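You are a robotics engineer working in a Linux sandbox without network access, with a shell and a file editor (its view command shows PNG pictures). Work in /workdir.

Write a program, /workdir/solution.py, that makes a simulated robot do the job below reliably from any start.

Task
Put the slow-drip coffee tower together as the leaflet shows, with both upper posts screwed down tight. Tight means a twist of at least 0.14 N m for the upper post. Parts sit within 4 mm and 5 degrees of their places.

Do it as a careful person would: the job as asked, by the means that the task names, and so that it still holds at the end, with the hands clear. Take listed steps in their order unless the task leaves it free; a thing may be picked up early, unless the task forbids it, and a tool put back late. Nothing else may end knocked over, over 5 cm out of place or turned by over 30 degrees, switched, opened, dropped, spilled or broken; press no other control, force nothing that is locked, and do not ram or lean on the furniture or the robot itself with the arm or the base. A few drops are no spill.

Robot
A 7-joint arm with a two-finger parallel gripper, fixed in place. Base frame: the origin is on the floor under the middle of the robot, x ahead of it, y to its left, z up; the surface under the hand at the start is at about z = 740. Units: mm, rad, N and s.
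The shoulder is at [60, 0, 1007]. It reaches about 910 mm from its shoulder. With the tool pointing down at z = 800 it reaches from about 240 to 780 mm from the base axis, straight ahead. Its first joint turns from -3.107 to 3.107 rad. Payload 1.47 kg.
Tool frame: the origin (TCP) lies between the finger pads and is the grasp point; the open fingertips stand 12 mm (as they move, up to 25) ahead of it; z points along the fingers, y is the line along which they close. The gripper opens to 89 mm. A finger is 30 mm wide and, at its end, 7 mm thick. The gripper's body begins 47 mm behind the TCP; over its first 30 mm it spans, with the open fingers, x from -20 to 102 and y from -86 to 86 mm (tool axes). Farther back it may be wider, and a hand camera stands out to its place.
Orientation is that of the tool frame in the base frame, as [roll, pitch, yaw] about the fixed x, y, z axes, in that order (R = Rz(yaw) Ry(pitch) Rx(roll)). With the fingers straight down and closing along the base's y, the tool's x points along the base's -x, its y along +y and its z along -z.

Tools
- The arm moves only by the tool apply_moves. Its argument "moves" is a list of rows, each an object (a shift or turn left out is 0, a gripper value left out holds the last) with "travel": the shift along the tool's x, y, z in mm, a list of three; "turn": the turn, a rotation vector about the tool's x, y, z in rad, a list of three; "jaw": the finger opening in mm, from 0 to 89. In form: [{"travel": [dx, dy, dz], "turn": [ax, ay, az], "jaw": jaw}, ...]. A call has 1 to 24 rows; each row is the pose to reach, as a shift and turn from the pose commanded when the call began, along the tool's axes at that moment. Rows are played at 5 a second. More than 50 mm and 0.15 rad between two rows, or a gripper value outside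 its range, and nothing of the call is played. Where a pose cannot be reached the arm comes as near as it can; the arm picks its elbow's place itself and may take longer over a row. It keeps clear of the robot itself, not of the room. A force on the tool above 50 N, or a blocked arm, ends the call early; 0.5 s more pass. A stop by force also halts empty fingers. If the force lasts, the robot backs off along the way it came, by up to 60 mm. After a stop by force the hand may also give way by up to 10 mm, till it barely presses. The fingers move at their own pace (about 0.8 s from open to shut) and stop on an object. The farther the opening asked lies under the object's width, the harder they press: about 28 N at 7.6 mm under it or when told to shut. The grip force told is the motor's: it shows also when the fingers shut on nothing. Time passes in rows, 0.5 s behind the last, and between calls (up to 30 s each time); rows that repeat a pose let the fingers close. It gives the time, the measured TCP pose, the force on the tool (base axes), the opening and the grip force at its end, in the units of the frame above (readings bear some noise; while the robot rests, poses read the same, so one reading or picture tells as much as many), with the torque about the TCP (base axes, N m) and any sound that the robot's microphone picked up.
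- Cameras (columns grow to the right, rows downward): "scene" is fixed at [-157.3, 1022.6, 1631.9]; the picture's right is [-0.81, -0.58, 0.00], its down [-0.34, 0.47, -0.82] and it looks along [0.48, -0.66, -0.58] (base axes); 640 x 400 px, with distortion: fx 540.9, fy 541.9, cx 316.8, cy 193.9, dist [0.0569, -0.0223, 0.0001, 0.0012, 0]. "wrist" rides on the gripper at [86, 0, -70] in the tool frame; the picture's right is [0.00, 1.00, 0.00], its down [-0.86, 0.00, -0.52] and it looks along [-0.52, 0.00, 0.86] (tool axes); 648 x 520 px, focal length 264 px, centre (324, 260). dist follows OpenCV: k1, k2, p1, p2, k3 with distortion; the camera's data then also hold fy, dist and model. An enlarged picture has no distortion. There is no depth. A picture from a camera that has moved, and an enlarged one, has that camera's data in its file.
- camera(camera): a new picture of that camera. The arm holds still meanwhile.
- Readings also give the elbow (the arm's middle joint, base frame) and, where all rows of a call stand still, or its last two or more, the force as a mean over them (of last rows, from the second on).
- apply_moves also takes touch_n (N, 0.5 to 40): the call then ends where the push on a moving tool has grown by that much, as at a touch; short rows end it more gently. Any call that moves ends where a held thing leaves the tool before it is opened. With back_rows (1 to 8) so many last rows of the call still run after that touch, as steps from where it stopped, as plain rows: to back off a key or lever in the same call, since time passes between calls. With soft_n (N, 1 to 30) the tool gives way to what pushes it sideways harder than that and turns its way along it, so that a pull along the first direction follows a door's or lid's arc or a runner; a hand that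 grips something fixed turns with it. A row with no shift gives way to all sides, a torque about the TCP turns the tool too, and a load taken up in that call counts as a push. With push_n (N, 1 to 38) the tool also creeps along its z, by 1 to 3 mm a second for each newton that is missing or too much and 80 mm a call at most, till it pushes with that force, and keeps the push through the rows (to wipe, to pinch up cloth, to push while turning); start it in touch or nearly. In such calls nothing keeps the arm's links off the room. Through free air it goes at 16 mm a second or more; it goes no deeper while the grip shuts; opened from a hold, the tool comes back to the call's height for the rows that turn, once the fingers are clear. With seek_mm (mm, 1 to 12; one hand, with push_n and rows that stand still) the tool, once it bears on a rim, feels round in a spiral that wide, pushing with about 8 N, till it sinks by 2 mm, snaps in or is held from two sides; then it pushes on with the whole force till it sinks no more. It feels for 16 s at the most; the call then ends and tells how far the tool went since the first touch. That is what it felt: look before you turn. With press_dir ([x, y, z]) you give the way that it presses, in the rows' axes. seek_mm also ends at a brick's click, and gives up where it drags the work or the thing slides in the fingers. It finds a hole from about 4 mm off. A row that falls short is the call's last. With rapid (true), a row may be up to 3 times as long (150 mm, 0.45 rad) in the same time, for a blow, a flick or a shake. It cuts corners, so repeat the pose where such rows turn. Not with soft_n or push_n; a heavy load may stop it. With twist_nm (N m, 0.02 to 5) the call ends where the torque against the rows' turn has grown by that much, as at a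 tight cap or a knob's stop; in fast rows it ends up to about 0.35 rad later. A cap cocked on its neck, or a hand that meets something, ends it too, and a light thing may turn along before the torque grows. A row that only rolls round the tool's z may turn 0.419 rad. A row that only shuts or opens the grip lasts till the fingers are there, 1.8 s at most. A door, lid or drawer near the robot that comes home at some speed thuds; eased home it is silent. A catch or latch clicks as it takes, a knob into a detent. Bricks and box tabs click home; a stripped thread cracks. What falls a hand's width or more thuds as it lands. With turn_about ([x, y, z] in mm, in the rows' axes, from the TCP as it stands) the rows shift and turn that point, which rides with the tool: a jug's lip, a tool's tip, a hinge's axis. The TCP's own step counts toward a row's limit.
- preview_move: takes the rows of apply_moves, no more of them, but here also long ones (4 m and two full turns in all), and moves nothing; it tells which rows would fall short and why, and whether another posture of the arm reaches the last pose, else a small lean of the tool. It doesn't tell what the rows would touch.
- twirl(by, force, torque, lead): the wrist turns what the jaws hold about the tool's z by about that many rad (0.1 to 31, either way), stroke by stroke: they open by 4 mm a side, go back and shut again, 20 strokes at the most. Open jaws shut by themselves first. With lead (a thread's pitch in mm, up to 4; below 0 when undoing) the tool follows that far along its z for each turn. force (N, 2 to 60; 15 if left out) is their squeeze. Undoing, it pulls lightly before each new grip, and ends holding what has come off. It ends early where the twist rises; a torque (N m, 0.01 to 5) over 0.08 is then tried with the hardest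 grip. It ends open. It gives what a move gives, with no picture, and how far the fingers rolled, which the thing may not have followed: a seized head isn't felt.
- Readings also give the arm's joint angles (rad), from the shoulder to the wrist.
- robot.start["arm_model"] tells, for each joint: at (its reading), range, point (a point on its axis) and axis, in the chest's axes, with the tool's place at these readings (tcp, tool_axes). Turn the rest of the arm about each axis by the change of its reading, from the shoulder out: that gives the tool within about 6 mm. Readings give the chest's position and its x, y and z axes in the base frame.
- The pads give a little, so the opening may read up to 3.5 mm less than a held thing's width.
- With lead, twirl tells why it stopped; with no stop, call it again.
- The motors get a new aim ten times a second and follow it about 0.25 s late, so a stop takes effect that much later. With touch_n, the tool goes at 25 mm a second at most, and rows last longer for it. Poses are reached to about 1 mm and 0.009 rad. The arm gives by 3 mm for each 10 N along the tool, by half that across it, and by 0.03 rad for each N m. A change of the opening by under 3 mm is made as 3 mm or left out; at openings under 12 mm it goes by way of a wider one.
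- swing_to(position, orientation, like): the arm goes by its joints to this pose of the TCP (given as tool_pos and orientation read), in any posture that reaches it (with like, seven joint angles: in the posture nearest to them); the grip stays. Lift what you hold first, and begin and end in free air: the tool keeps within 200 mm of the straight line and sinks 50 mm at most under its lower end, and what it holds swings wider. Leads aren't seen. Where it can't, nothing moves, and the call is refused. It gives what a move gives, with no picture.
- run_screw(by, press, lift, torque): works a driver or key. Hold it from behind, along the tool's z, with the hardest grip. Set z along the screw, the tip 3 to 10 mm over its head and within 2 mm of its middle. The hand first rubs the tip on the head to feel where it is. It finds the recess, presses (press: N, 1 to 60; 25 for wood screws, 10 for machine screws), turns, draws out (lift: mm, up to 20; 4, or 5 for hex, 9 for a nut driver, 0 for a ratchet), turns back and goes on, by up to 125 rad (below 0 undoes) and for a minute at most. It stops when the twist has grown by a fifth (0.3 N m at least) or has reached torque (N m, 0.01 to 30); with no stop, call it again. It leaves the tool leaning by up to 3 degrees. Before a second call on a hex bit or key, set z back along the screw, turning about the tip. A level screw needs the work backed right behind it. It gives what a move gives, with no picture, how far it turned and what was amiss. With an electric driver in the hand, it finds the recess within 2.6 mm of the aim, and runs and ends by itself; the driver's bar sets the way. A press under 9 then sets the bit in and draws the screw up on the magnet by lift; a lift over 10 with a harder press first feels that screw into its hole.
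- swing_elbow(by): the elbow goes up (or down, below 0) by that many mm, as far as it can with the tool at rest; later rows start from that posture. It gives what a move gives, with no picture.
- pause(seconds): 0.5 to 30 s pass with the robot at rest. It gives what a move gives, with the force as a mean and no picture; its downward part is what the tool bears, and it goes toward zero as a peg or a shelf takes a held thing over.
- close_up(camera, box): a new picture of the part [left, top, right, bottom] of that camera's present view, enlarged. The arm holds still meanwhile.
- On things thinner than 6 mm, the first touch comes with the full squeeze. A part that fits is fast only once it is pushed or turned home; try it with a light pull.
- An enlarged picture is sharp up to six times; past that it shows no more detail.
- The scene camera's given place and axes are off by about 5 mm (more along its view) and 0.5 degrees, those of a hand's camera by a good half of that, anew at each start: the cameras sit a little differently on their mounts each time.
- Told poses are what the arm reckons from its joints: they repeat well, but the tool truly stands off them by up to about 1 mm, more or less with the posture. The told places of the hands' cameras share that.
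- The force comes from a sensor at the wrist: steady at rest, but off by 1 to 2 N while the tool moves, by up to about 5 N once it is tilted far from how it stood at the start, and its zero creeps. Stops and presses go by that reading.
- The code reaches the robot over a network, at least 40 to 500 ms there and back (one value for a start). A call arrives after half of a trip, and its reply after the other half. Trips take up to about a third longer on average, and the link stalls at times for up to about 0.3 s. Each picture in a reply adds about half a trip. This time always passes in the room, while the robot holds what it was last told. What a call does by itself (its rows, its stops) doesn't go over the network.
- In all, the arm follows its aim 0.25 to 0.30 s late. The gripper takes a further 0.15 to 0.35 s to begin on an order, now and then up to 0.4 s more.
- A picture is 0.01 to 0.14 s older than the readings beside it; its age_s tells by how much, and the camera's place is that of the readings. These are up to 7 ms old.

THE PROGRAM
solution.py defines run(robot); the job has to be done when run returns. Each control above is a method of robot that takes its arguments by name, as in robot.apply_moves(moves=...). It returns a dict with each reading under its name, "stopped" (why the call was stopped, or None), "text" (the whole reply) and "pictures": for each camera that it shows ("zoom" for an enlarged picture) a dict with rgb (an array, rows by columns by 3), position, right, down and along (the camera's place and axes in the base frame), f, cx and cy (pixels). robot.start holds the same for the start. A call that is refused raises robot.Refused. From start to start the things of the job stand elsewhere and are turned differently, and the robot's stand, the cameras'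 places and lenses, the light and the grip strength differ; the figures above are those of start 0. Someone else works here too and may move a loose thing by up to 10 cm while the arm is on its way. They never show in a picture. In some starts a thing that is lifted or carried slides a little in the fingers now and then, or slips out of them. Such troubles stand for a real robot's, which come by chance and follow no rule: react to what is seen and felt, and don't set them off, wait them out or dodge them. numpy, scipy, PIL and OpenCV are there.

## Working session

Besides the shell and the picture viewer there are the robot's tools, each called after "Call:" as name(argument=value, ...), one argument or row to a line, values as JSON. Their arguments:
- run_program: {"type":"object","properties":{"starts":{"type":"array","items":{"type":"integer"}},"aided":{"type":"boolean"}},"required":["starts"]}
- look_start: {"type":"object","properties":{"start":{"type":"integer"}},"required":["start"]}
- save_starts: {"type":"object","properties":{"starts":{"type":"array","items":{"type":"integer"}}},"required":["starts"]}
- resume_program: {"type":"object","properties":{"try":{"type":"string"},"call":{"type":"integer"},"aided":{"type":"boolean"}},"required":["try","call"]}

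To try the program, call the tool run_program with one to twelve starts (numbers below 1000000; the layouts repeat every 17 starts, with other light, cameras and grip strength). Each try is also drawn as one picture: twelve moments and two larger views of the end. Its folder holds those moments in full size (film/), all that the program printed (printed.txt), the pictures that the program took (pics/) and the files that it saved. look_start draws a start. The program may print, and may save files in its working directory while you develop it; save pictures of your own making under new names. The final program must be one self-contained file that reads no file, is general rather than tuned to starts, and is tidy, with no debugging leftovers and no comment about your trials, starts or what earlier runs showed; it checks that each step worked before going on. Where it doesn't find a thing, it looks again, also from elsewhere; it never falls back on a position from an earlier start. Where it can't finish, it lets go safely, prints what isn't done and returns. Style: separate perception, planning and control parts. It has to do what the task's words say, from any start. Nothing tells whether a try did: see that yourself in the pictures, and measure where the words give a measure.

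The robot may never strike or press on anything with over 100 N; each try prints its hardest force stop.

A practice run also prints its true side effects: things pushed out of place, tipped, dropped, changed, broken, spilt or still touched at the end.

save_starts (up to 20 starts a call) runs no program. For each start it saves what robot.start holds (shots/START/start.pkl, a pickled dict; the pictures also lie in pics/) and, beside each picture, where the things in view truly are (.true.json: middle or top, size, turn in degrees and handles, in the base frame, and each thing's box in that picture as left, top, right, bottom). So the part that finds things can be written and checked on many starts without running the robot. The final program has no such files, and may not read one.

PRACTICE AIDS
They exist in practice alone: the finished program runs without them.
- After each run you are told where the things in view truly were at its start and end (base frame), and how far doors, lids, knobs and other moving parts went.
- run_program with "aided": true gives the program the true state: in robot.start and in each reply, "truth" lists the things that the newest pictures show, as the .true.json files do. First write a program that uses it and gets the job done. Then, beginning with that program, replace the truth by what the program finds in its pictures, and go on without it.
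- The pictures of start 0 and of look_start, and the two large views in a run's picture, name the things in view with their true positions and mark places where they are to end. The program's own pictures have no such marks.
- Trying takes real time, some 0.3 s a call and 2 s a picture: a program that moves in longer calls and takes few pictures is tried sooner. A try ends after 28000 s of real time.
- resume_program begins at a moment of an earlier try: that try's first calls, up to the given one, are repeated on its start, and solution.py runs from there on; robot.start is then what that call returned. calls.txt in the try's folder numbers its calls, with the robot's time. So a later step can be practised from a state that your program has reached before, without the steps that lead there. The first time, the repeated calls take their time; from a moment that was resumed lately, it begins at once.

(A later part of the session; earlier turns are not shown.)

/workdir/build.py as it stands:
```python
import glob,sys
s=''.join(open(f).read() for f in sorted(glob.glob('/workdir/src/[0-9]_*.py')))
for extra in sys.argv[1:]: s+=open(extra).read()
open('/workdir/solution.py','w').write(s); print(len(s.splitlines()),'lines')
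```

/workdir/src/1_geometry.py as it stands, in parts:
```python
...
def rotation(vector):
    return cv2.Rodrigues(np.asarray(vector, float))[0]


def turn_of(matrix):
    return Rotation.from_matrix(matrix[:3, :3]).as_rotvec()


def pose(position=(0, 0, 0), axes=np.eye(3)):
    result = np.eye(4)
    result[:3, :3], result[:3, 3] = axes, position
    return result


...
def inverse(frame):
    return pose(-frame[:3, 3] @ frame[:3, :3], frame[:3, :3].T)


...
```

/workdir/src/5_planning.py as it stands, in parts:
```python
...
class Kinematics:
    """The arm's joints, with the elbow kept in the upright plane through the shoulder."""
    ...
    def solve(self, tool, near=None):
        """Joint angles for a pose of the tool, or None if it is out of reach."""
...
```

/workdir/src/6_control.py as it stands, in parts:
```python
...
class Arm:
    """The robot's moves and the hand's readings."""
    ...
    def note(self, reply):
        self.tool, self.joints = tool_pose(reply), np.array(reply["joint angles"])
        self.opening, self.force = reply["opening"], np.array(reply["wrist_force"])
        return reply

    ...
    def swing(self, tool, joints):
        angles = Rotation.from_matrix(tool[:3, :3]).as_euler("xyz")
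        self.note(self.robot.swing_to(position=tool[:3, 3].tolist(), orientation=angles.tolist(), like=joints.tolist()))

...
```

```bash
cd /workdir && sed -n '/STEP/,$p' runs/011_start0/log.txt | cut -c1-900
```

```text
[104 73] STEP server -45.0
[104 74]   take server [ 370.  -128.8  772.3] tilt 0.0 score 0.57 costs 0.7 0.4 0.5 foot [-0.    0.   44.47] ax [ 0.  0. -1.]
[146 74]     refine server [24, 25] d [-0.17 -0.03 -0.21] [-0.2 -0.1 -0. ] at [ 369.8 -128.9  772.1] score 0.69
[146 74]     refine server [24, 25] d [-0.03  0.08  0.  ] [-0. -0. -0.] at [ 369.8 -128.8  772.1] score 0.69
[146 74]     refine server [24] d [-0.02  0.03 -0.01] [-0. -0. -0.] at [ 369.8 -128.8  772.1] score 0.68
[146 74]     refine server [25] d [ 0.03 -0.03  0.01] [-0. -0.  0.] at [ 369.8 -128.9  772.1] score 0.66
[155 75]     refine server [26] d [-0.27  0.31 -0.16] [-0.  -0.2 -0. ] at [ 369.4 -128.3  772.4] score 0.62
[157 75]   taken 52.9 [ 0.1  0.  -0.6]
[165 75]     refine base [27, 28] d [-0.33 -0.24 -0.05] [-0.  -0.  -0.2] at [521.7  73.6 793. ] score 0.50
[165 75]     refine server [29] d [-0.51 -0.3   0.14] [-0.   0.1 -0. ] at [461.2 150.2 807.2] score 0.64
[169 75]     refine server [30] d [ 0.21  0.43 -0.28] [-0.   0.1  0. ] at [482.   53.  787.3] score 0.66
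[171 75]   insert from [-0.78 -0.22 13.64] [-0.1 -0.   0. ] [-0.2 -0.5 -0.7]
[174 75]   stop: stopped in row 12: the force on the tool changed by as much as was asked; the commanded pose now lies on the row's line, as far along as the tool got [-0.4, 0.2, 0.4] None
[174 75]   inserted [ 0.12  0.18 -0.16] [-0.1 -0.   0. ] [-0.4  0.2  0.4] 52.9
[178 75]     refine server [31] d [ 0.57  0.13 -0.  ] [ 0. -0.  0.] at [482.5  52.8 774.3] score 0.72
[178 75] STEP server 45.0
[178 76]   take server [368.9 248.2 772.3] tilt 0.0 score 0.60 costs 0.7 0.4 0.6 foot [-0.    0.   46.47] ax [ 0.  0. -1.]
[184 76]     refine server [32, 33] d [ 0.09 -0.12 -0.01] [ 0.2 -0.1 -0. ] at [369.  248.1 772.3] score 0.65
[184 76]     refine server [32, 33] d [-0.07 -0.04  0.05] [-0. -0. -0.] at [368.9 248.1 772.4] score 0.65
[184 77]     refine server [32] d [-0.02  0.04 -0.01] [ 0. -0.  0.] at [368.9 248.1 772.3] score 0.66
[184 77]     refine server [33] d [ 0.   -0.06 -0.05] [ 0. -0.  0.] at [368.9 248.  772.3] score 0.60
[193 77]     refine server [34] d [-0.15  0.23 -0.05] [ 0.  -0.1 -0. ] at [369.2 247.9 772.4] score 0.56
[194 77]   taken 54.1 [-0.3 -0.2 -0.8]
[199 77]     refine base [35, 36] d [0.23 0.3  0.28] [-0.  -0.   0.2] at [522.   73.9 793.3] score 0.48
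[199 77]     refine server [37] d [0.14 0.03 0.02] [0.  0.1 0. ] at [535.4 138.5 807.7] score 0.64
[203 77]     refine server [38] d [-0.14 -0.16 -0.01] [-0.  0. -0.] at [561.2  95.4 787.1] score 0.66
[205 77]   insert from [-0.21 -0.97 12.36] [-0.1  0.1  0. ] [-0.3 -0.1 -0.4]
[208 77]   stop: stopped in row 11: the force on the tool changed by as much as was asked; the commanded pose now lies on the row's line, as far along as the tool got [-0.2, -0.2, 0.3] None
[208 77]   inserted [0.99 0.93 0.16] [-0.1 -0.   0. ] [-0.2 -0.2  0.3] 54.1
[212 77]     refine server [39] d [ 0.56  0.5  -0.  ] [ 0. -0.  0.] at [562.3  95.6 774.5] score 0.65
[212 77] STEP funnel -45.0
[212 85]   take funnel [ 395.8 -221.1  758.8] tilt 0.0 score 0.86 costs 1.9 0.8 3.5 foot [-0.    0.   31.11] ax [ 0.  0. -1.]
[230 86]     refine funnel [40, 41] d [-0.11  0.46 -0.22] [ 0.2  0.1 -0. ] at [ 395.7 -220.6  758.6] score 0.90
[230 86]     refine funnel [40, 41] d [ 0.02 -0.04  0.03] [0. 0. 0.] at [ 395.7 -220.6  758.6] score 0.90
[230 86]     refine funnel [40] d [-0.06 -0.03  0.06] [ 0. -0.  0.] at [ 395.7 -220.6  758.7] score 0.88
[230 86]     refine funnel [41] d [0.05 0.   0.02] [-0.  0. -0.] at [ 395.8 -220.6  758.6] score 0.88
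[239 86]     refine funnel [42] d [ 0.55 -0.    0.06] [ 0.1  0.2 -0. ] at [ 395.8 -220.   758.8] score 0.85
[240 86]   taken 54.7 [ 0.  -0.2 -0.3]
[250 86]     refine server [43, 44] d [-0.24 -0.25 -0.44] [-0.  0. -0.] at [482.2  52.5 773.8] score 0.71
[250 86]     refine funnel [45] d [0.12 0.12 0.51] [-0.   0.3 -0. ] at [403.4 114.4 832.6] score 0.79
[256 87]     refine funnel [46] d [ 0.15  0.16 -0.19] [ 0.  -0.3  0. ] at [481.5  52.5 811.7] score 0.84
[258 87]   insert from [-0.22 -1.09 14.38] [ 0.3 -0.2  0.1] [-0.2  0.3 -0.3]
[262 87]   stop: stopped in row 13: the force on the tool changed by as much as was asked; the commanded pose now lies on the row's line, as far along as the tool got [-0.1, -0.2, 0.6] None
[262 87]   inserted [ 0.68 -0.49  0.58] [-0.1 -0.1  0.1] [-0.1 -0.2  0.6] 54.7
[265 87]     refine funnel [47] d [ 0.21 -0.69  0.  ] [-0.  0. -0.] at [482.5  51.9 798.3] score 0.79
[265 87] STEP funnel 45.0
[265 93]   take funnel [365.  435.1 758.8] tilt 0.0 score 0.85 costs 1.9 0.8 3.5 foot [-0.    0.   31.11] ax [ 0.  0. -1.]
[278 94]     refine funnel [48, 49] d [-0.22 -0.09  0.43] [ 0.1 -0.3  0. ] at [364.8 435.  759.2] score 0.90
[278 94]     refine funnel [48, 49] d [-0.07 -0.03 -0.04] [ 0. -0.  0.] at [364.8 435.  759.2] score 0.90
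[278 94]     refine funnel [48] d [-0.05  0.04 -0.02] [-0. -0. -0.] at [364.7 435.  759.2] score 0.87
[278 94]     refine funnel [49] d [ 0.03 -0.06 -0.05] [ 0. -0.  0.] at [364.8 434.9 759.1] score 0.88
[286 94]     refine funnel [50] d [-0.33  0.25 -0.28] [ 0.2 -0.2  0. ] at [364.5 435.  759. ] score 0.85
[288 94]   taken 55.9 [ 0.1  0.  -0.3]
[300 94]     refine server [51, 52] d [-0.6   0.09 -1.16] [-0.  0. -0.] at [561.7  95.6 773.4] score 0.73
[300 94]     refine funnel [53] d [-0.2   0.07 -0.1 ] [-0.  0. -0.] at [517.4 118.5 832.6] score 0.80
[304 94]     refine funnel [54] d [ 0.26 -0.11 -0.11] [-0.1  0.2 -0. ] at [562.1  95.9 812.1] score 0.87
[306 95]   insert from [-0.83  0.88 14.32] [ 0.1 -0.2 -0.3] [ 0.  -0.3 -0.2]
[310 95]   stop: stopped in row 13: the force on the tool changed by as much as was asked; the commanded pose now lies on the row's line, as far along as the tool got [0.1, -0.5, 0.8] None
[310 95]   inserted [1.17 0.48 0.82] [-0.   0.1  0. ] [ 0.1 -0.5  0.8] 55.9
[312 95]     refine funnel [55] d [-0.5  -0.61  0.  ] [-0.  0. -0.] at [561.2  95.  797.9] score 0.77
[312 95] STEP shelf 0
[312 96]   take shelf [610.2 350.1 761.8] tilt 0.0 score 0.78 costs 2.7 0.9 0.4 foot [-50.     0.    24.12] ax [ 0.  0. -1.]
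[328 96]     refine shelf [56, 57] d [-0.61 -0.62  0.33] [ 0.  0. -0.] at [609.6 349.5 762.1] score 0.78
[328 97]     refine shelf [56, 57] d [-0.  0.  0.] [ 0.  0. -0.] at [609.6 349.5 762.1] score 0.78
[328 97]     refine shelf [56] d [ 0.03  0.03 -0.02] [0. 0. 0.] at [609.6 349.5 762.1] score 0.72
[328 97]     refine shelf [57] d [-0.03 -0.02  0.  ] [ 0.  0. -0.] at [609.6 349.5 762.2] score 0.76
[337 97]     refine shelf [58] d [-0.12  0.08  0.01] [0.  0.  0.1] at [609.2 349.5 762.2] score 0.73
[339 97]   taken 50.0 [-0.3  0.  -0.7]
[348 97]     refine base [59, 60] d [-0.17  0.08 -0.29] [ 0.  -0.  -0.1] at [521.8  74.  793. ] score 0.72
[348 97]     refine shelf [61] d [ 0.24 -0.1  -0.06] [-0.   0.1  0. ] at [478.  51. 917.] score 0.78
[352 97]     refine shelf [62] d [0.11 0.22 0.06] [ 0. -0.  0.] at [521.4  73.7 856.3] score 0.79
[354 97]   insert from [-0.62 -0.04 27.32] [ 0.3  0.  -0.1] [ 0.  -0.2 -0.5]
[359 97]   stop: stopped in row 21: the force on the tool changed by as much as was asked; the commanded pose now lies on the row's line, as far along as the tool got [0.1, -0.2, 0.4] None
[359 97]   inserted [ 0.78  0.06 -0.38] [ 0.2  0.1 -0.1] [ 0.1 -0.2  0.4] 50.0
[362 98]     refine shelf [63] d [ 0.7 -0.2 -0. ] [ 0. -0. -0.] at [522.5  73.8 829.8] score 0.74
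[362 98] STEP post -108.0
[362 98]   take post [ 537.  -335.3  802.1] tilt 0.2 score 0.75 costs 0.6 0.4 0.4 foot [-0.    0.   66.99] ax [ 0.  0. -1.]
[371 98]     refine post [64, 65] d [-0.09  0.57  0.2 ] [ 0.1  0.3 -0. ] at [ 536.9 -334.7  802.3] score 0.72
[371 98]     refine post [64, 65] d [ 0.28 -0.03 -0.04] [-0.  0. -0.] at [ 537.  -334.8  802.3] score 0.71
[371 98]     refine post [64] d [ 0.03 -0.03 -0.01] [-0. -0.  0.] at [ 537.  -334.8  802.3] score 0.60
[371 98]     refine post [65] d [-0.05  0.03  0.  ] [-0.  0. -0.] at [ 536.9 -334.7  802.3] score 0.70
[381 98]     refine post [66] d [-0.36  0.43  0.28] [ 0.6  0.8 -0. ] at [ 537.9 -334.7  802.5] score 0.43
[383 98]   taken 19.6 [-0.1 -0.1 -0.5]
[391 99]     refine base [67, 68] d [ 0.46 -0.17  0.63] [-0.  0.  0.] at [522.2  73.8 793.6] score 0.60
[391 99]     refine post [69] d [-0.09  0.17  0.01] [-0.  0.  0.] at [494.  -51.4 927.2] score 0.53
[394 99]     refine post [70] d [-0.22 -0.05  0.23] [-0.1 -0.1 -0. ] at [427.1  23.1 906.4] score 0.59
[397 99]   insert from [-1.05 -0.7  17.71] [-0.1 -0.1 -0. ] [-0.1 -0.4 -0.6]
[399 99]   stop: stopped in row 9: the force on the tool changed by as much as was asked; the commanded pose now lies on the row's line, as far along as the tool got [-0.7, -0.3, -0.1] None
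[399 99]   inserted [-0.45 -0.    9.61] [-0.1 -0.2 -0. ] [-0.7 -0.3 -0.1] 19.6
[462 99]   twirl {'by': 31.0, 'force': 15.0, 'torque': 0.22, 'lead': 1.25} {'stopped': None, 'text': 'time_s: 462.3\ntool_pos: [426.0, 23.9, 905.7]\norientation: [3.138, 0.003, 2.718]\nwrist_force: [0.1, 0.0, 0.2]\nmean force: [-0.08, 0.01, 0.21]\nmoment: [0.0, 0.03, 0.0]\nopening: 29.2\nfinger_force: 0.1\njoint angles: [-1.187, -0.696, 1.143, 2.461, 0.707, 1.124, 3.065]\nelbow: [40.0, 177.1, 1246.0]\nchest position: [-0.1, -0.1, 1006.9]\nchest axes: [[1.0, 0.0, 0.0], [0.0, 1.0, 0.0], [0.0, 0.0, 1.0]]\nfingers rolled: 19.199\nstrokes: 7', 'time_s': 462.3, 'tool_pos': [426.0, 23.9, 905.7], 'orientation': [3.138, 0.003, 2.718], 'wrist_force': [0.1, 0.0, 0.2], 'mean force': [-0.08, 0.01, 0.21], 'moment': [0.0, 0.03, 0.0], 'opening': 29.2, 'finger_force': 0.1, 'joint angles': [-1.187, -0.696, 1.143, 2.461, 0.707, 1.124, 3.065], 'elbow': [40.0, 177.1, 1246.0], 'chest position': [-0.1, -0.1, 1
[516 99]   stop: the twist at the wrist rose to the torque asked for [0.1, -0.1, 0.2] None
[516 99]   twirl {'by': 31.0, 'force': 15.0, 'torque': 0.22, 'lead': 1.25} {'stopped': 'the twist at the wrist rose to the torque asked for', 'text': 'time_s: 516.4\ntool_pos: [426.3, 23.4, 903.7]\norientation: [-3.138, -0.01, -0.555]\nwrist_force: [0.1, -0.1, 0.2]\nmean force: [-0.11, 0.02, 0.17]\nmoment: [0.03, 0.02, -0.01]\nopening: 29.2\nfinger_force: 0.2\njoint angles: [-0.396, -0.298, 0.45, 2.512, 0.161, 0.895, 0.492]\nelbow: [31.1, 37.0, 1301.0]\nchest position: [-0.1, -0.1, 1006.9]\nchest axes: [[1.0, 0.0, 0.0], [0.0, 1.0, 0.0], [0.0, 0.0, 1.0]]\nfingers rolled: 9.303\nstrokes: 6\nstopped: the twist at the wrist rose to the torque asked for', 'time_s': 516.4, 'tool_pos': [426.3, 23.4, 903.7], 'orientation': [-3.138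, -0.01, -0.555], 'wrist_force': [0.1, -0.1, 0.2], 'mean force': [-0.11, 0.02, 0.17], 'moment': [0.03, 0.02, -0.01], 'opening': 29.2, 'finger_force': 0.2, 'joint angles
[522 99]     refine post [71] d [ 0.54  0.15 -0.  ] [ 0.  0. -0.] at [427.4  23.4 887.4] score 0.62
[522 99] STEP post 108.0
[522 99]   take post [536.9 435.  802.8] tilt 0.0 score 0.74 costs 0.6 0.4 0.4 foot [-0.    0.   66.99] ax [ 0.  0. -1.]
[531 100]   elbow [ 0.32  0.76  0.64  1.28 -0.45  1.25  0.35] [ 0.66  0.67  0.11  1.29 -0.07  1.19  0.15] 0.6 1.4
[531 100]     refine post [72, 73] d [-0.39 -0.09 -1.07] [0.  0.1 0. ] at [536.5 435.  801.7] score 0.73
[531 100]     refine post [72, 73] d [ 0.11 -0.04 -0.04] [0. 0. 0.] at [536.6 434.9 801.7] score 0.73
[531 100]     refine post [72] d [ 0.03  0.01 -0.01] [-0.  0. -0.] at [536.6 434.9 801.7] score 0.59
[531 100]     refine post [73] d [-0.02 -0.   -0.  ] [0. 0. 0.] at [536.6 434.9 801.7] score 0.70
[541 100]     refine post [74] d [-0.42 -0.06  0.29] [-0.1 -0.   0. ] at [536.4 434.6 801.9] score 0.60
[543 100]   taken 20.1 [ 0.  -0.1 -0.7]
[552 101]     refine base [75, 76] d [-0.38  0.27 -0.49] [ 0. -0. -0.] at [521.9  74.1 793.1] score 0.64
[552 101]     refine post [77] d [-0.18 -0.17  0.17] [-0.  -0.1  0. ] at [618.2 126.  927.1] score 0.69
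[555 101]     refine post [78] d [ 0.02  0.24 -0.17] [-0.  0. -0.] at [617.4 125.1 905.4] score 0.64
[557 101]   insert from [-0.16  0.34 19.7 ] [ 0.3 -0.5  0.1] [ 0.2  0.3 -0.4]
[560 101]   stop: stopped in row 12: the force on the tool changed by as much as was asked; the commanded pose now lies on the row's line, as far along as the tool got [-0.3, -0.2, -0.9] None
[560 101]   inserted [-0.66 -0.06  3.  ] [ 0.  -0.   0.1] [-0.3 -0.2 -0.9] 20.1
[621 101]   twirl {'by': 31.0, 'force': 15.0, 'torque': 0.22, 'lead': 1.25} {'stopped': None, 'text': 'time_s: 621.3\ntool_pos: [617.7, 124.4, 900.4]\norientation: [3.14, -0.012, -2.655]\nwrist_force: [-0.1, 0.0, 0.0]\nmean force: [-0.25, 0.14, 0.1]\nmoment: [0.01, 0.0, -0.01]\nopening: 29.6\nfinger_force: 0.0\njoint angles: [0.525, 0.429, -0.361, 1.696, 0.168, 1.059, 2.765]\nelbow: [213.0, 68.0, 1252.9]\nchest position: [-0.1, -0.1, 1006.9]\nchest axes: [[1.0, 0.0, 0.0], [0.0, 1.0, 0.0], [0.0, 0.0, 1.0]]\nfingers rolled: 18.5\nstrokes: 7', 'time_s': 621.3, 'tool_pos': [617.7, 124.4, 900.4], 'orientation': [3.14, -0.012, -2.655], 'wrist_force': [-0.1, 0.0, 0.0], 'mean force': [-0.25, 0.14, 0.1], 'moment': [0.01, 0.0, -0.01], 'opening': 29.6, 'finger_force': 0.0, 'joint angles': [0.525, 0.429, -0.361, 1.696, 0.168, 1.059, 2.765], 'elbow': [213.0, 68.0, 1252.9], 'chest position': [-0.1, -0
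[673 102]   stop: the twist at the wrist rose to the torque asked for [-0.5, 0.2, 0.3] None
[673 102]   twirl {'by': 31.0, 'force': 15.0, 'torque': 0.22, 'lead': 1.25} {'stopped': 'the twist at the wrist rose to the torque asked for', 'text': 'time_s: 673.4\ntool_pos: [618.4, 124.5, 898.7]\norientation: [-3.142, 0.007, -0.188]\nwrist_force: [-0.5, 0.2, 0.3]\nmean force: [-0.53, 0.38, 0.25]\nmoment: [-0.02, -0.07, -0.01]\nopening: 30.4\nfinger_force: 0.1\njoint angles: [0.199, 0.407, 0.023, 1.703, -0.007, 1.038, 0.412]\nelbow: [221.1, 34.1, 1255.0]\nchest position: [-0.1, -0.1, 1006.9]\nchest axes: [[1.0, 0.0, 0.0], [0.0, 1.0, 0.0], [0.0, 0.0, 1.0]]\nfingers rolled: 6.545\nstrokes: 6\nstopped: the twist at the wrist rose to the torque asked for', 'time_s': 673.4, 'tool_pos': [618.4, 124.5, 898.7], 'orientation': [-3.142, 0.007, -0.188], 'wrist_force': [-0.5, 0.2, 0.3], 'mean force': [-0.53, 0.38, 0.25], 'moment': [-0.02, -0.07, -0.01], 'opening': 30.4, 'finger_force': 0.1, 'join
[678 102]     refine post [79] d [ 0.58 -0.05 -0.  ] [-0.  0. -0.] at [617.9 124.6 886.9] score 0.60
[678 102] STEP cylinder -45.0
[678 102]   take cylinder [537.  350.1 785.8] tilt 0.0 score 0.66 costs 0.6 0.4 0.5 foot [-0.    0.   65.44] ax [ 0.  0. -1.]
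[690 103]     refine cylinder [80, 81] d [-0.45 -0.26  0.31] [-0.1  0.2  0. ] at [536.6 349.8 786.1] score 0.73
[690 103]     refine cylinder [80, 81] d [ 0.16  0.09 -0.04] [-0.  0.  0.] at [536.6 349.8 786.1] score 0.72
[690 103]     refine cylinder [80] d [-0.15  0.1  -0.04] [ 0.  0. -0.] at [536.5 349.9 786. ] score 0.74
[690 103]     refine cylinder [81] d [ 0.06 -0.06 -0.06] [-0.  0.  0.] at [536.7 349.8 786. ] score 0.72
[701 103]     refine cylinder [82] d [-0.26 -0.02 -1.28] [-0.3  0.3 -0. ] at [536.2 350.  786.2] score 0.66
[703 103]   taken 42.3 [-0.3  0.1 -0.3]
[711 103]     refine shelf [83, 84] d [ 0.11  0.36 -0.43] [ 0.  -0.  -0.1] at [522.6  74.2 829.3] score 0.82
[711 104]     refine cylinder [85] d [-0.03 -0.02 -0.52] [ 0. -0. -0.] at [460.2 150.7 983.7] score 0.74
[715 104]     refine cylinder [86] d [-0.23  0.05  0.16] [ 0.  -0.1  0. ] at [482.4  52.9 874.1] score 0.77
[718 104]   insert from [ 0.72  0.61 22.52] [-0.3  0.1 -0. ] [-0.2  0.5 -0.2]
[720 104]   stop: stopped in row 9: the force on the tool changed by as much as was asked; the commanded pose now lies on the row's line, as far along as the tool got [-0.6, 0.2, -0.4] None
[720 104]   inserted [ 0.02  0.11 12.72] [-0.3  0.1  0.1] [-0.6  0.2 -0.4] 42.3
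[724 104]     refine cylinder [87] d [ 0.19 -0.27 -0.  ] [ 0.  0. -0.] at [483.   52.9 851.3] score 0.68
[724 104] STEP cylinder 45.0
[724 105]   take cylinder [ 497.  -412.2  773.8] tilt 0.0 score 0.68 costs 0.9 0.5 0.5 foot [-13.72   0.    63.64] ax [ 0.26  0.   -0.97]
[732 105]     refine cylinder [88, 89] d [-0.04  0.4  -0.08] [-0.1 -0.1 -0. ] at [ 497.  -411.8  773.7] score 0.76
[732 105]     refine cylinder [88, 89] d [-0.11  0.13  0.01] [-0. -0. -0.] at [ 496.9 -411.7  773.7] score 0.77
[732 105]     refine cylinder [88] d [ 0.12  0.04 -0.06] [-0. -0. -0.] at [ 497.  -411.7  773.7] score 0.78
[732 105]     refine cylinder [89] d [-0.13 -0.04 -0.02] [ 0. -0.  0.] at [ 496.8 -411.8  773.7] score 0.76
[742 105]     refine cylinder [90] d [ 0.11  0.7  -0.6 ] [ 0.3  0.3 -0. ] at [ 496.8 -411.7  773.9] score 0.71
[744 105]   taken 43.2 [ 0.1  0.1 -0.1]
[757 106]     refine shelf [91, 92] d [-0.24 -0.18 -0.15] [-0.  0. -0.] at [522.3  74.  829.2] score 0.76
[757 106]     refine cylinder [93] d [-0.26 -0.06 -0.4 ] [ 0.  0. -0.] at [465.  115.3 934.7] score 0.82
[762 106]     refine cylinder [94] d [-0.35  0.01 -0.02] [ 0.  0. -0.] at [561.9  95.2 873.5] score 0.71
[764 106]   insert from [ 0.69  1.26 22.99] [-0.2  0.2  0.3] [ 0.7 -0.1 -0.2]
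[769 106]   stop: stopped in row 19: the force on the tool changed by as much as was asked; the commanded pose now lies on the row's line, as far along as the tool got [-0.2, -0.1, 0.9] None
[769 106]   inserted [ 0.09 -0.24 -0.61] [-0.1  0.1  0.2] [-0.2 -0.1  0.9] 43.2
[773 106]     refine cylinder [95] d [ 0.46 -0.26 -0.  ] [-0.  0. -0.] at [562.6  94.7 851.2] score 0.74
[773 106] STEP spreader -45.0
[773 110]   take spreader [ 413.9 -403.1  752.8] tilt 0.0 score 0.69 costs 1.9 1.2 1.8 foot [-0.    0.   41.42] ax [ 0.  0. -1.]
[787 110]     refine spreader [96, 97] d [-0.14  0.43  0.07] [-0.4 -0.3 -0. ] at [ 413.7 -402.7  752.9] score 0.76
[787 110]     refine spreader [96, 97] d [-0.03  0.05 -0.1 ] [-0. -0. -0.] at [ 413.8 -402.7  752.8] score 0.75
[787 110]     refine spreader [96] d [ 0.09 -0.05 -0.08] [-0. -0.  0.] at [ 413.9 -402.8  752.7] score 0.77
[787 110]     refine spreader [97] d [-0.13  0.07 -0.03] [-0. -0.  0.] at [ 413.7 -402.6  752.8] score 0.73
[795 111]     refine spreader [98] d [-0.43  0.37 -0.1 ] [ 0.1  0.1 -0. ] at [ 413.5 -402.2  752.7] score 0.77
[797 111]   taken 12.1 [-0.1  0.2  0.1]
[807 111]     refine cylinder [99, 100] d [ 0.16 -0.21 -0.3 ] [-0.  0. -0.] at [483.1  52.7 851. ] score 0.75
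[807 111]     refine spreader [101] d [ 0.03  0.16 -0.26] [0.  0.1 0. ] at [383.2  50.8 925.8] score 0.82
[813 111]     refine spreader [102] d [-0.4   0.04 -0.14] [ 0.   0.1 -0. ] at [483.1  52.9 904.7] score 0.81
[815 111]   insert from [-0.29  0.33 18.86] [ 0.1 -0.   0.1] [-0.1  0.5 -0.3]
[820 111]   stop: stopped in row 16: the force on the tool changed by as much as was asked; the commanded pose now lies on the row's line, as far along as the tool got [-0.3, 0.4, 0.3] None
[820 111]   inserted [ 0.71  0.53 -0.64] [ 0.1 -0.   0.1] [-0.3  0.4  0.3] 12.1
[822 111]     refine spreader [103] d [ 1.33  0.46 -0.  ] [ 0. -0.  0.] at [484.5  53.2 886. ] score 0.72
[822 111] STEP spreader 45.0
[822 111] Traceback (most recent call last):
  File "solution.py", line 1494, in run
    try: _run(robot)
         ~~~~^^^^^^^
  File "solution.py", line 1426, in run
    job.fit(step)
    ~~~~~~~^^^^^^
  File "solution.py", line 1438, in <lambda>
    setattr(cls, name, lambda *a, **k: f(orig, *a, **k))
                                       ~^^^^^^^^^^^^^^^
  File "solution.py", line 1479, in _
    try: return orig(self, step)
                ~~~~^^^^^^^^^^^^
  File "solution.py", line 1417, in fit
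    raise Trouble(f"no {step.kind.name} can be reached")
<run_path>.Trouble: no spreader can be reached

[822 111] end
```

View /workdir/runs/011_start0/film.png

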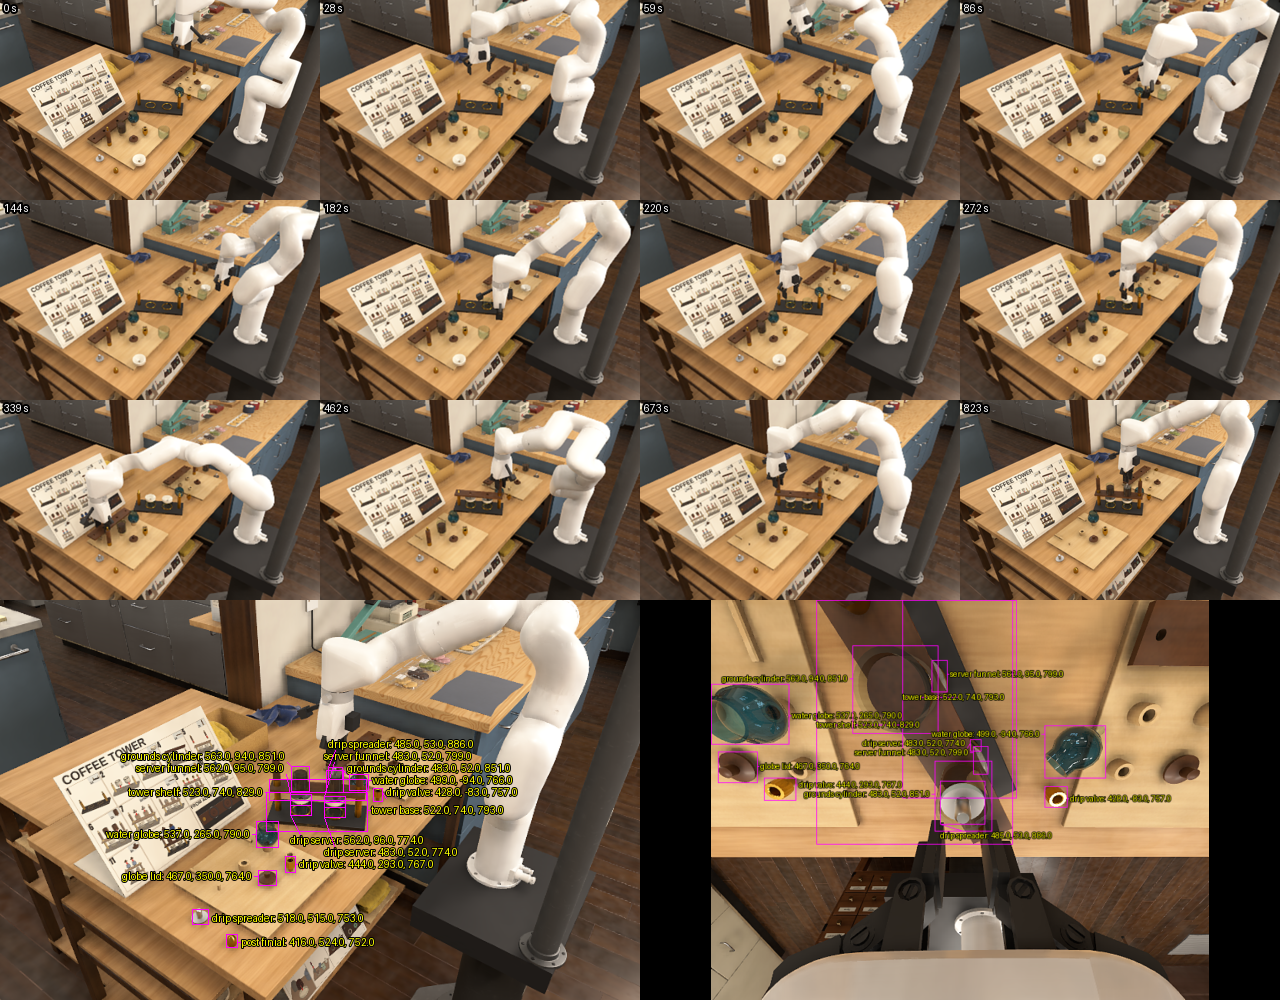

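```bash
cd /workdir && sed -n 68,135p runs/011_start0/calls.txt | cut -c1-220; grep -n "spreader" runs/011_start0/log.txt | head -3
```

```text
68 155.4 s close_up
69 157.1 s apply_moves
70 158.9 s apply_moves
71 161.7 s apply_moves
72 163.3 s apply_moves
73 163.4 s close_up
74 164.9 s apply_moves
75 165.0 s close_up
76 165.2 s close_up
77 167.0 s apply_moves
78 168.8 s apply_moves
79 168.9 s close_up
80 169.8 s apply_moves
81 170.5 s apply_moves
82 171.3 s apply_moves
83 174.4 s apply_moves
84 175.6 s apply_moves
85 178.0 s apply_moves
86 178.0 s close_up
87 179.3 s apply_moves
88 181.8 s apply_moves
89 181.9 s close_up
90 183.8 s apply_moves
91 183.8 s close_up
92 185.0 s apply_moves
93 185.8 s apply_moves
94 186.5 s apply_moves
95 188.5 s apply_moves
96 189.3 s apply_moves
97 190.1 s apply_moves
98 190.9 s apply_moves
99 192.6 s apply_moves
100 192.7 s close_up
101 194.4 s apply_moves
102 197.2 s apply_moves
103 197.2 s close_up
104 198.8 s apply_moves
105 198.8 s close_up
106 199.1 s close_up
107 200.8 s apply_moves
108 202.6 s apply_moves
109 202.7 s close_up
110 203.5 s apply_moves
111 204.3 s apply_moves
112 205.1 s apply_moves
113 208.2 s apply_moves
114 209.4 s apply_moves
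115 211.8 s apply_moves
116 211.8 s close_up
117 220.4 s apply_moves
118 222.3 s apply_moves
119 227.5 s apply_moves
120 228.5 s apply_moves
121 228.5 s close_up
122 230.3 s apply_moves
123 230.3 s close_up
124 231.3 s apply_moves
125 232.1 s apply_moves
126 232.9 s apply_moves
127 234.5 s apply_moves
128 235.3 s apply_moves
129 236.1 s apply_moves
130 236.9 s apply_moves
131 238.8 s apply_moves
132 238.8 s close_up
133 240.5 s apply_moves
134 242.0 s apply_moves
135 244.4 s apply_moves
22:[104 73]     spreader [ 413.9 -403.1  752.8] tilt 0.0 score 0.69
23:[104 73]     spreader [729.1 393.7 770. ] tilt 47.6 score 0.55
170:[773 106] STEP spreader -45.0
```

```bash
cd /workdir && cat > exp.py <<'EOF'

def run(robot):
    np.set_printoptions(precision=2, suppress=True, linewidth=170)
    L = open("log.txt", "w")
    arm = Arm(robot); kin = Kinematics(robot.start)
    T = pose([520, 70, 950], rotation(np.pi * X))
    arm.swing(T, kin.solve(T))
    cmd = np.zeros(3); rng = np.random.default_rng(0)
    def mv(rows, tag, **k):
        nonlocal cmd
        r = arm.note(robot.apply_moves(moves=[{"travel": list(map(float, x))} for x in rows], **k)); cmd = cmd + np.array(rows[-1], float)
        e = inverse(T) @ arm.tool
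        print(tag, "cmd", cmd, "err", e[:3, 3] - cmd, np.degrees(turn_of(e)), r["time_s"], file=L)
    for k in range(3): mv([[0, 0, 0]], "zero")
    for k in range(8): mv([[0.3, 0, 0]], "x+")
    for k in range(8): mv([[-0.3, 0, 0]], "x-")
    for k in range(5): mv([[0, 0.5, 0]], "y+")
    for k in range(5): mv([[0, -0.5, 0]], "y-")
    for k in range(3): mv([[0, 0, 0]] * 3, "zero3")
    for k in range(6): mv([[0, 0, 1.5 * (i + 1)] for i in range(3)], "down")
    for k in range(4): mv([[0, 0, 1.5 * (i + 1)] for i in range(3)], "downT", touch_n=5)
    for k in range(3):
        mv([[0, 0, -15], [0, 0, -30]], "up"); mv([[0, 0, 15], [0, 0, 30]], "down"); mv([[0, 0, 0]], "zero")
    for k in range(4):
        d = rng.normal(size=3) * 15
        mv([d], "away"); mv([-d], "back")
    for k in range(2):
        arm.note(robot.pause(seconds=1.0)); print("pause", (inverse(T) @ arm.tool)[:3, 3] - cmd, file=L)
EOF
python3 build.py exp.py
```

```text
1454 lines
```

Call:
run_program(
  starts=[0],
)

```text
start 0: the program ran to its end; ended at 60 s after 62 calls; force stops 0; side effects: none; picture: runs/012_start0/film.png
truly, at the start (base frame, mm): tower base middle [522.0, 74.0, 793.0], turned -152.0 degrees; drip server middle [369.0, 248.0, 772.0], turned 34.0 degrees; server funnel middle [365.0, 435.0, 759.0], turned -154.0 degrees; grounds cylinder middle [537.0, 350.0, 786.0], turned -90.0 degrees; drip spreader middle [518.0, 515.0, 753.0], turned -4.0 degrees; drip valve middle [444.0, 293.0, 767.0], turned 88.0 degrees; water globe middle [537.0, 265.0, 790.0], turned -90.0 degrees; globe lid middle [467.0, 350.0, 764.0], turned -90.0 degrees; post finial middle [416.0, 524.0, 752.0], turned 2.0 degrees; tower shelf middle [610.0, 350.0, 762.0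], turned -90.0 degrees; drip server middle [370.0, -129.0, 772.0], turned 178.0 degrees; server funnel middle [396.0, -221.0, 759.0], turned 73.0 degrees; grounds cylinder middle [497.0, -412.0, 774.0], turned -32.0 degrees; drip spreader middle [414.0, -403.0, 753.0], turned -67.0 degrees; drip valve middle [428.0, -83.0, 757.0], turned -33.0 degrees; water globe middle [499.0, -94.0, 766.0], turned 63.0 degrees
truly, at the end (base frame, mm): tower base middle [522.0, 74.0, 793.0], turned -152.0 degrees; drip server middle [369.0, 248.0, 772.0], turned 34.0 degrees; server funnel middle [365.0, 435.0, 759.0], turned -154.0 degrees; grounds cylinder middle [537.0, 350.0, 786.0], turned -90.0 degrees; drip spreader middle [518.0, 515.0, 753.0], turned -4.0 degrees; drip valve middle [444.0, 293.0, 767.0], turned 88.0 degrees; water globe middle [537.0, 265.0, 790.0], turned -90.0 degrees; globe lid middle [467.0, 350.0, 764.0], turned -90.0 degrees; post finial middle [416.0, 524.0, 752.0], turned 2.0 degrees; tower shelf middle [610.0, 350.0, 762.0], turned -90.0 degrees; drip server middle [370.0, -129.0, 772.0], turned 178.0 degrees; server funnel middle [396.0, -221.0, 759.0], turned 73.0 degrees; grounds cylinder middle [497.0, -412.0, 774.0], turned -32.0 degrees; drip spreader middle [414.0, -403.0, 753.0], turned -67.0 degrees; drip valve middle [428.0, -83.0, 757.0], turned -33.0 degrees; water globe middle [499.0, -94.0, 766.0], turned 63.0 degrees
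```

```bash
cd /workdir && cat runs/012_start0/log.txt
```

```text
zero cmd [0. 0. 0.] err [-0.1  0.5 -0.1] [-0.21  0.    0.  ] 4.5
zero cmd [0. 0. 0.] err [-0.1  0.5 -0.1] [-0.21  0.    0.  ] 5.3
zero cmd [0. 0. 0.] err [-0.1  0.5 -0.1] [-0.21  0.    0.  ] 6.1
x+ cmd [0.3 0.  0. ] err [ 0.3 -0.2 -0.1] [-0.21  0.    0.  ] 6.9
x+ cmd [0.6 0.  0. ] err [-0.1 -0.1  0.1] [-0.21  0.    0.  ] 7.7
x+ cmd [0.9 0.  0. ] err [-0.4 -0.1  0. ] [-0.21  0.    0.  ] 8.4
x+ cmd [1.2 0.  0. ] err [-0.7 -0.1  0. ] [-0.21  0.    0.  ] 9.2
x+ cmd [1.5 0.  0. ] err [ 0.7  0.2 -0.1] [-0.21  0.    0.  ] 10.0
x+ cmd [1.8 0.  0. ] err [0.3 0.1 0.1] [-0.21  0.    0.  ] 10.8
x+ cmd [2.1 0.  0. ] err [0.  0.1 0. ] [-0.21  0.    0.  ] 11.6
x+ cmd [2.4 0.  0. ] err [-0.3  0.1  0. ] [-0.21  0.    0.  ] 12.4
x- cmd [2.1 0.  0. ] err [0.  0.1 0. ] [-0.21  0.    0.  ] 13.2
x- cmd [1.8 0.  0. ] err [0.3 0.1 0. ] [-0.21  0.    0.  ] 14.0
x- cmd [1.5 0.  0. ] err [0.6 0.2 0. ] [-0.21  0.    0.  ] 14.8
x- cmd [1.2 0.  0. ] err [-0.5  0.   0. ] [-0.21  0.   -0.11] 15.6
x- cmd [0.9 0.  0. ] err [0.5 0.2 0. ] [-0.21  0.    0.  ] 16.4
x- cmd [0.6 0.  0. ] err [0.8 0.2 0. ] [-0.21  0.    0.  ] 17.2
x- cmd [0.3 0.  0. ] err [-0.6 -0.1  0.2] [-0.21  0.   -0.11] 18.0
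x- cmd [-0.  0.  0.] err [-0.1  0.   0.1] [-0.21  0.    0.  ] 18.8
y+ cmd [-0.   0.5  0. ] err [-0.1 -0.5  0.2] [-0.21  0.    0.  ] 19.6
y+ cmd [-0.  1.  0.] err [-0.2  0.   0.2] [-0.21  0.    0.  ] 20.3
y+ cmd [-0.   1.5  0. ] err [-0.4 -0.4  0.1] [-0.21  0.    0.  ] 21.1
y+ cmd [-0.  2.  0.] err [0.3 0.1 0. ] [-0.21  0.    0.  ] 21.9
y+ cmd [-0.   2.5  0. ] err [ 0.2 -0.6  0.1] [-0.21  0.    0.  ] 22.7
y- cmd [-0.  2.  0.] err [ 0.2 -0.1  0.1] [-0.21  0.    0.  ] 23.5
y- cmd [-0.   1.5  0. ] err [-0.2 -0.3  0.1] [-0.21  0.    0.  ] 24.3
y- cmd [-0.  1.  0.] err [-0.2  0.2  0. ] [-0.21  0.    0.  ] 25.1
y- cmd [-0.   0.5  0. ] err [ 0.7  0.1 -0.1] [-0.21  0.    0.  ] 25.9
y- cmd [-0.  0.  0.] err [-0.1 -0.5 -0.2] [-0.21  0.   -0.11] 26.7
zero3 cmd [-0.  0.  0.] err [-0.1 -0.4 -0.3] [-0.21  0.    0.  ] 27.9
zero3 cmd [-0.  0.  0.] err [-0.1 -0.4 -0.3] [-0.21  0.    0.  ] 29.1
zero3 cmd [-0.  0.  0.] err [-0.1 -0.4 -0.3] [-0.21  0.    0.  ] 30.2
down cmd [-0.   0.   4.5] err [ 0.  -0.2 -0.2] [-0.21  0.    0.  ] 31.4
down cmd [-0.  0.  9.] err [-0.1 -0.2 -0.3] [-0.21  0.    0.  ] 32.6
down cmd [-0.   0.  13.5] err [ 0.2 -0.3  0.2] [-0.21  0.    0.  ] 33.8
down cmd [-0.  0. 18.] err [ 0.  -0.1  0.4] [-0.21  0.    0.  ] 35.0
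down cmd [-0.   0.  22.5] err [-0.5 -0.2  0.4] [-0.21 -0.11 -0.  ] 36.2
down cmd [-0.  0. 27.] err [0.2 0.  0.5] [-0.21  0.    0.  ] 37.4
downT cmd [-0.   0.  31.5] err [ 0.2 -0.1  0.4] [-0.21  0.    0.  ] 38.6
downT cmd [-0.  0. 36.] err [ 0.3 -0.2  0.4] [-0.21  0.    0.  ] 39.8
downT cmd [-0.   0.  40.5] err [ 0.2 -0.2  0.4] [-0.21  0.    0.  ] 41.0
downT cmd [-0.  0. 45.] err [-0.2  0.   0.5] [-0.21 -0.11 -0.  ] 42.1
up cmd [-0.  0. 15.] err [-0.5 -0.1 -0.5] [-0.21  0.   -0.11] 43.3
down cmd [-0.  0. 45.] err [ 0.3 -0.3  0.3] [-0.21 -0.11 -0.  ] 44.3
zero cmd [-0.  0. 45.] err [ 0.4 -0.2 -0.2] [-0.21  0.    0.  ] 45.1
up cmd [-0.  0. 15.] err [0.2 0.  0.3] [-0.21  0.    0.  ] 46.1
down cmd [-0.  0. 45.] err [ 0.3  0.2 -0.6] [-0.21  0.   -0.11] 47.1
zero cmd [-0.  0. 45.] err [ 0.2  0.  -0.3] [ 0.03  0.11 -0.  ] 47.9
up cmd [-0.  0. 15.] err [0.5 0.  0. ] [ 0.03  0.11 -0.  ] 48.8
down cmd [-0.  0. 45.] err [-0.1 -0.1 -0.2] [0.03 0.   0.  ] 49.8
zero cmd [-0.  0. 45.] err [-0.4 -0.1  0.2] [ 0.03  0.11 -0.  ] 50.6
away cmd [ 1.89 -1.98 54.61] err [-0.29 -0.32 -0.31] [ 0.03  0.11 -0.  ] 51.4
back cmd [ 0.  0. 45.] err [-0.3  0.2  0.2] [ 0.03  0.11 -0.  ] 52.2
away cmd [ 1.57 -8.04 50.42] err [ 0.43 -0.06 -0.32] [ 0.03  0.11 -0.  ] 53.0
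back cmd [ 0.  0. 45.] err [0.  0.  0.5] [ 0.03  0.11 -0.  ] 53.8
away cmd [19.56 14.21 34.44] err [ 0.34 -0.11 -0.04] [0.09 0.   0.  ] 54.6
back cmd [ 0.  0. 45.] err [-0.2  0.4 -0.5] [ 0.02  0.06 -0.  ] 55.4
away cmd [-18.98  -9.35  45.62] err [0.28 0.15 0.08] [ 0.03  0.06 -0.11] 56.1
back cmd [ 0.  0. 45.] err [0.2 0.4 0.4] [0.09 0.   0.  ] 56.9
pause [0.1 0.3 0.2]
pause [0.2 0.3 0.2]
```

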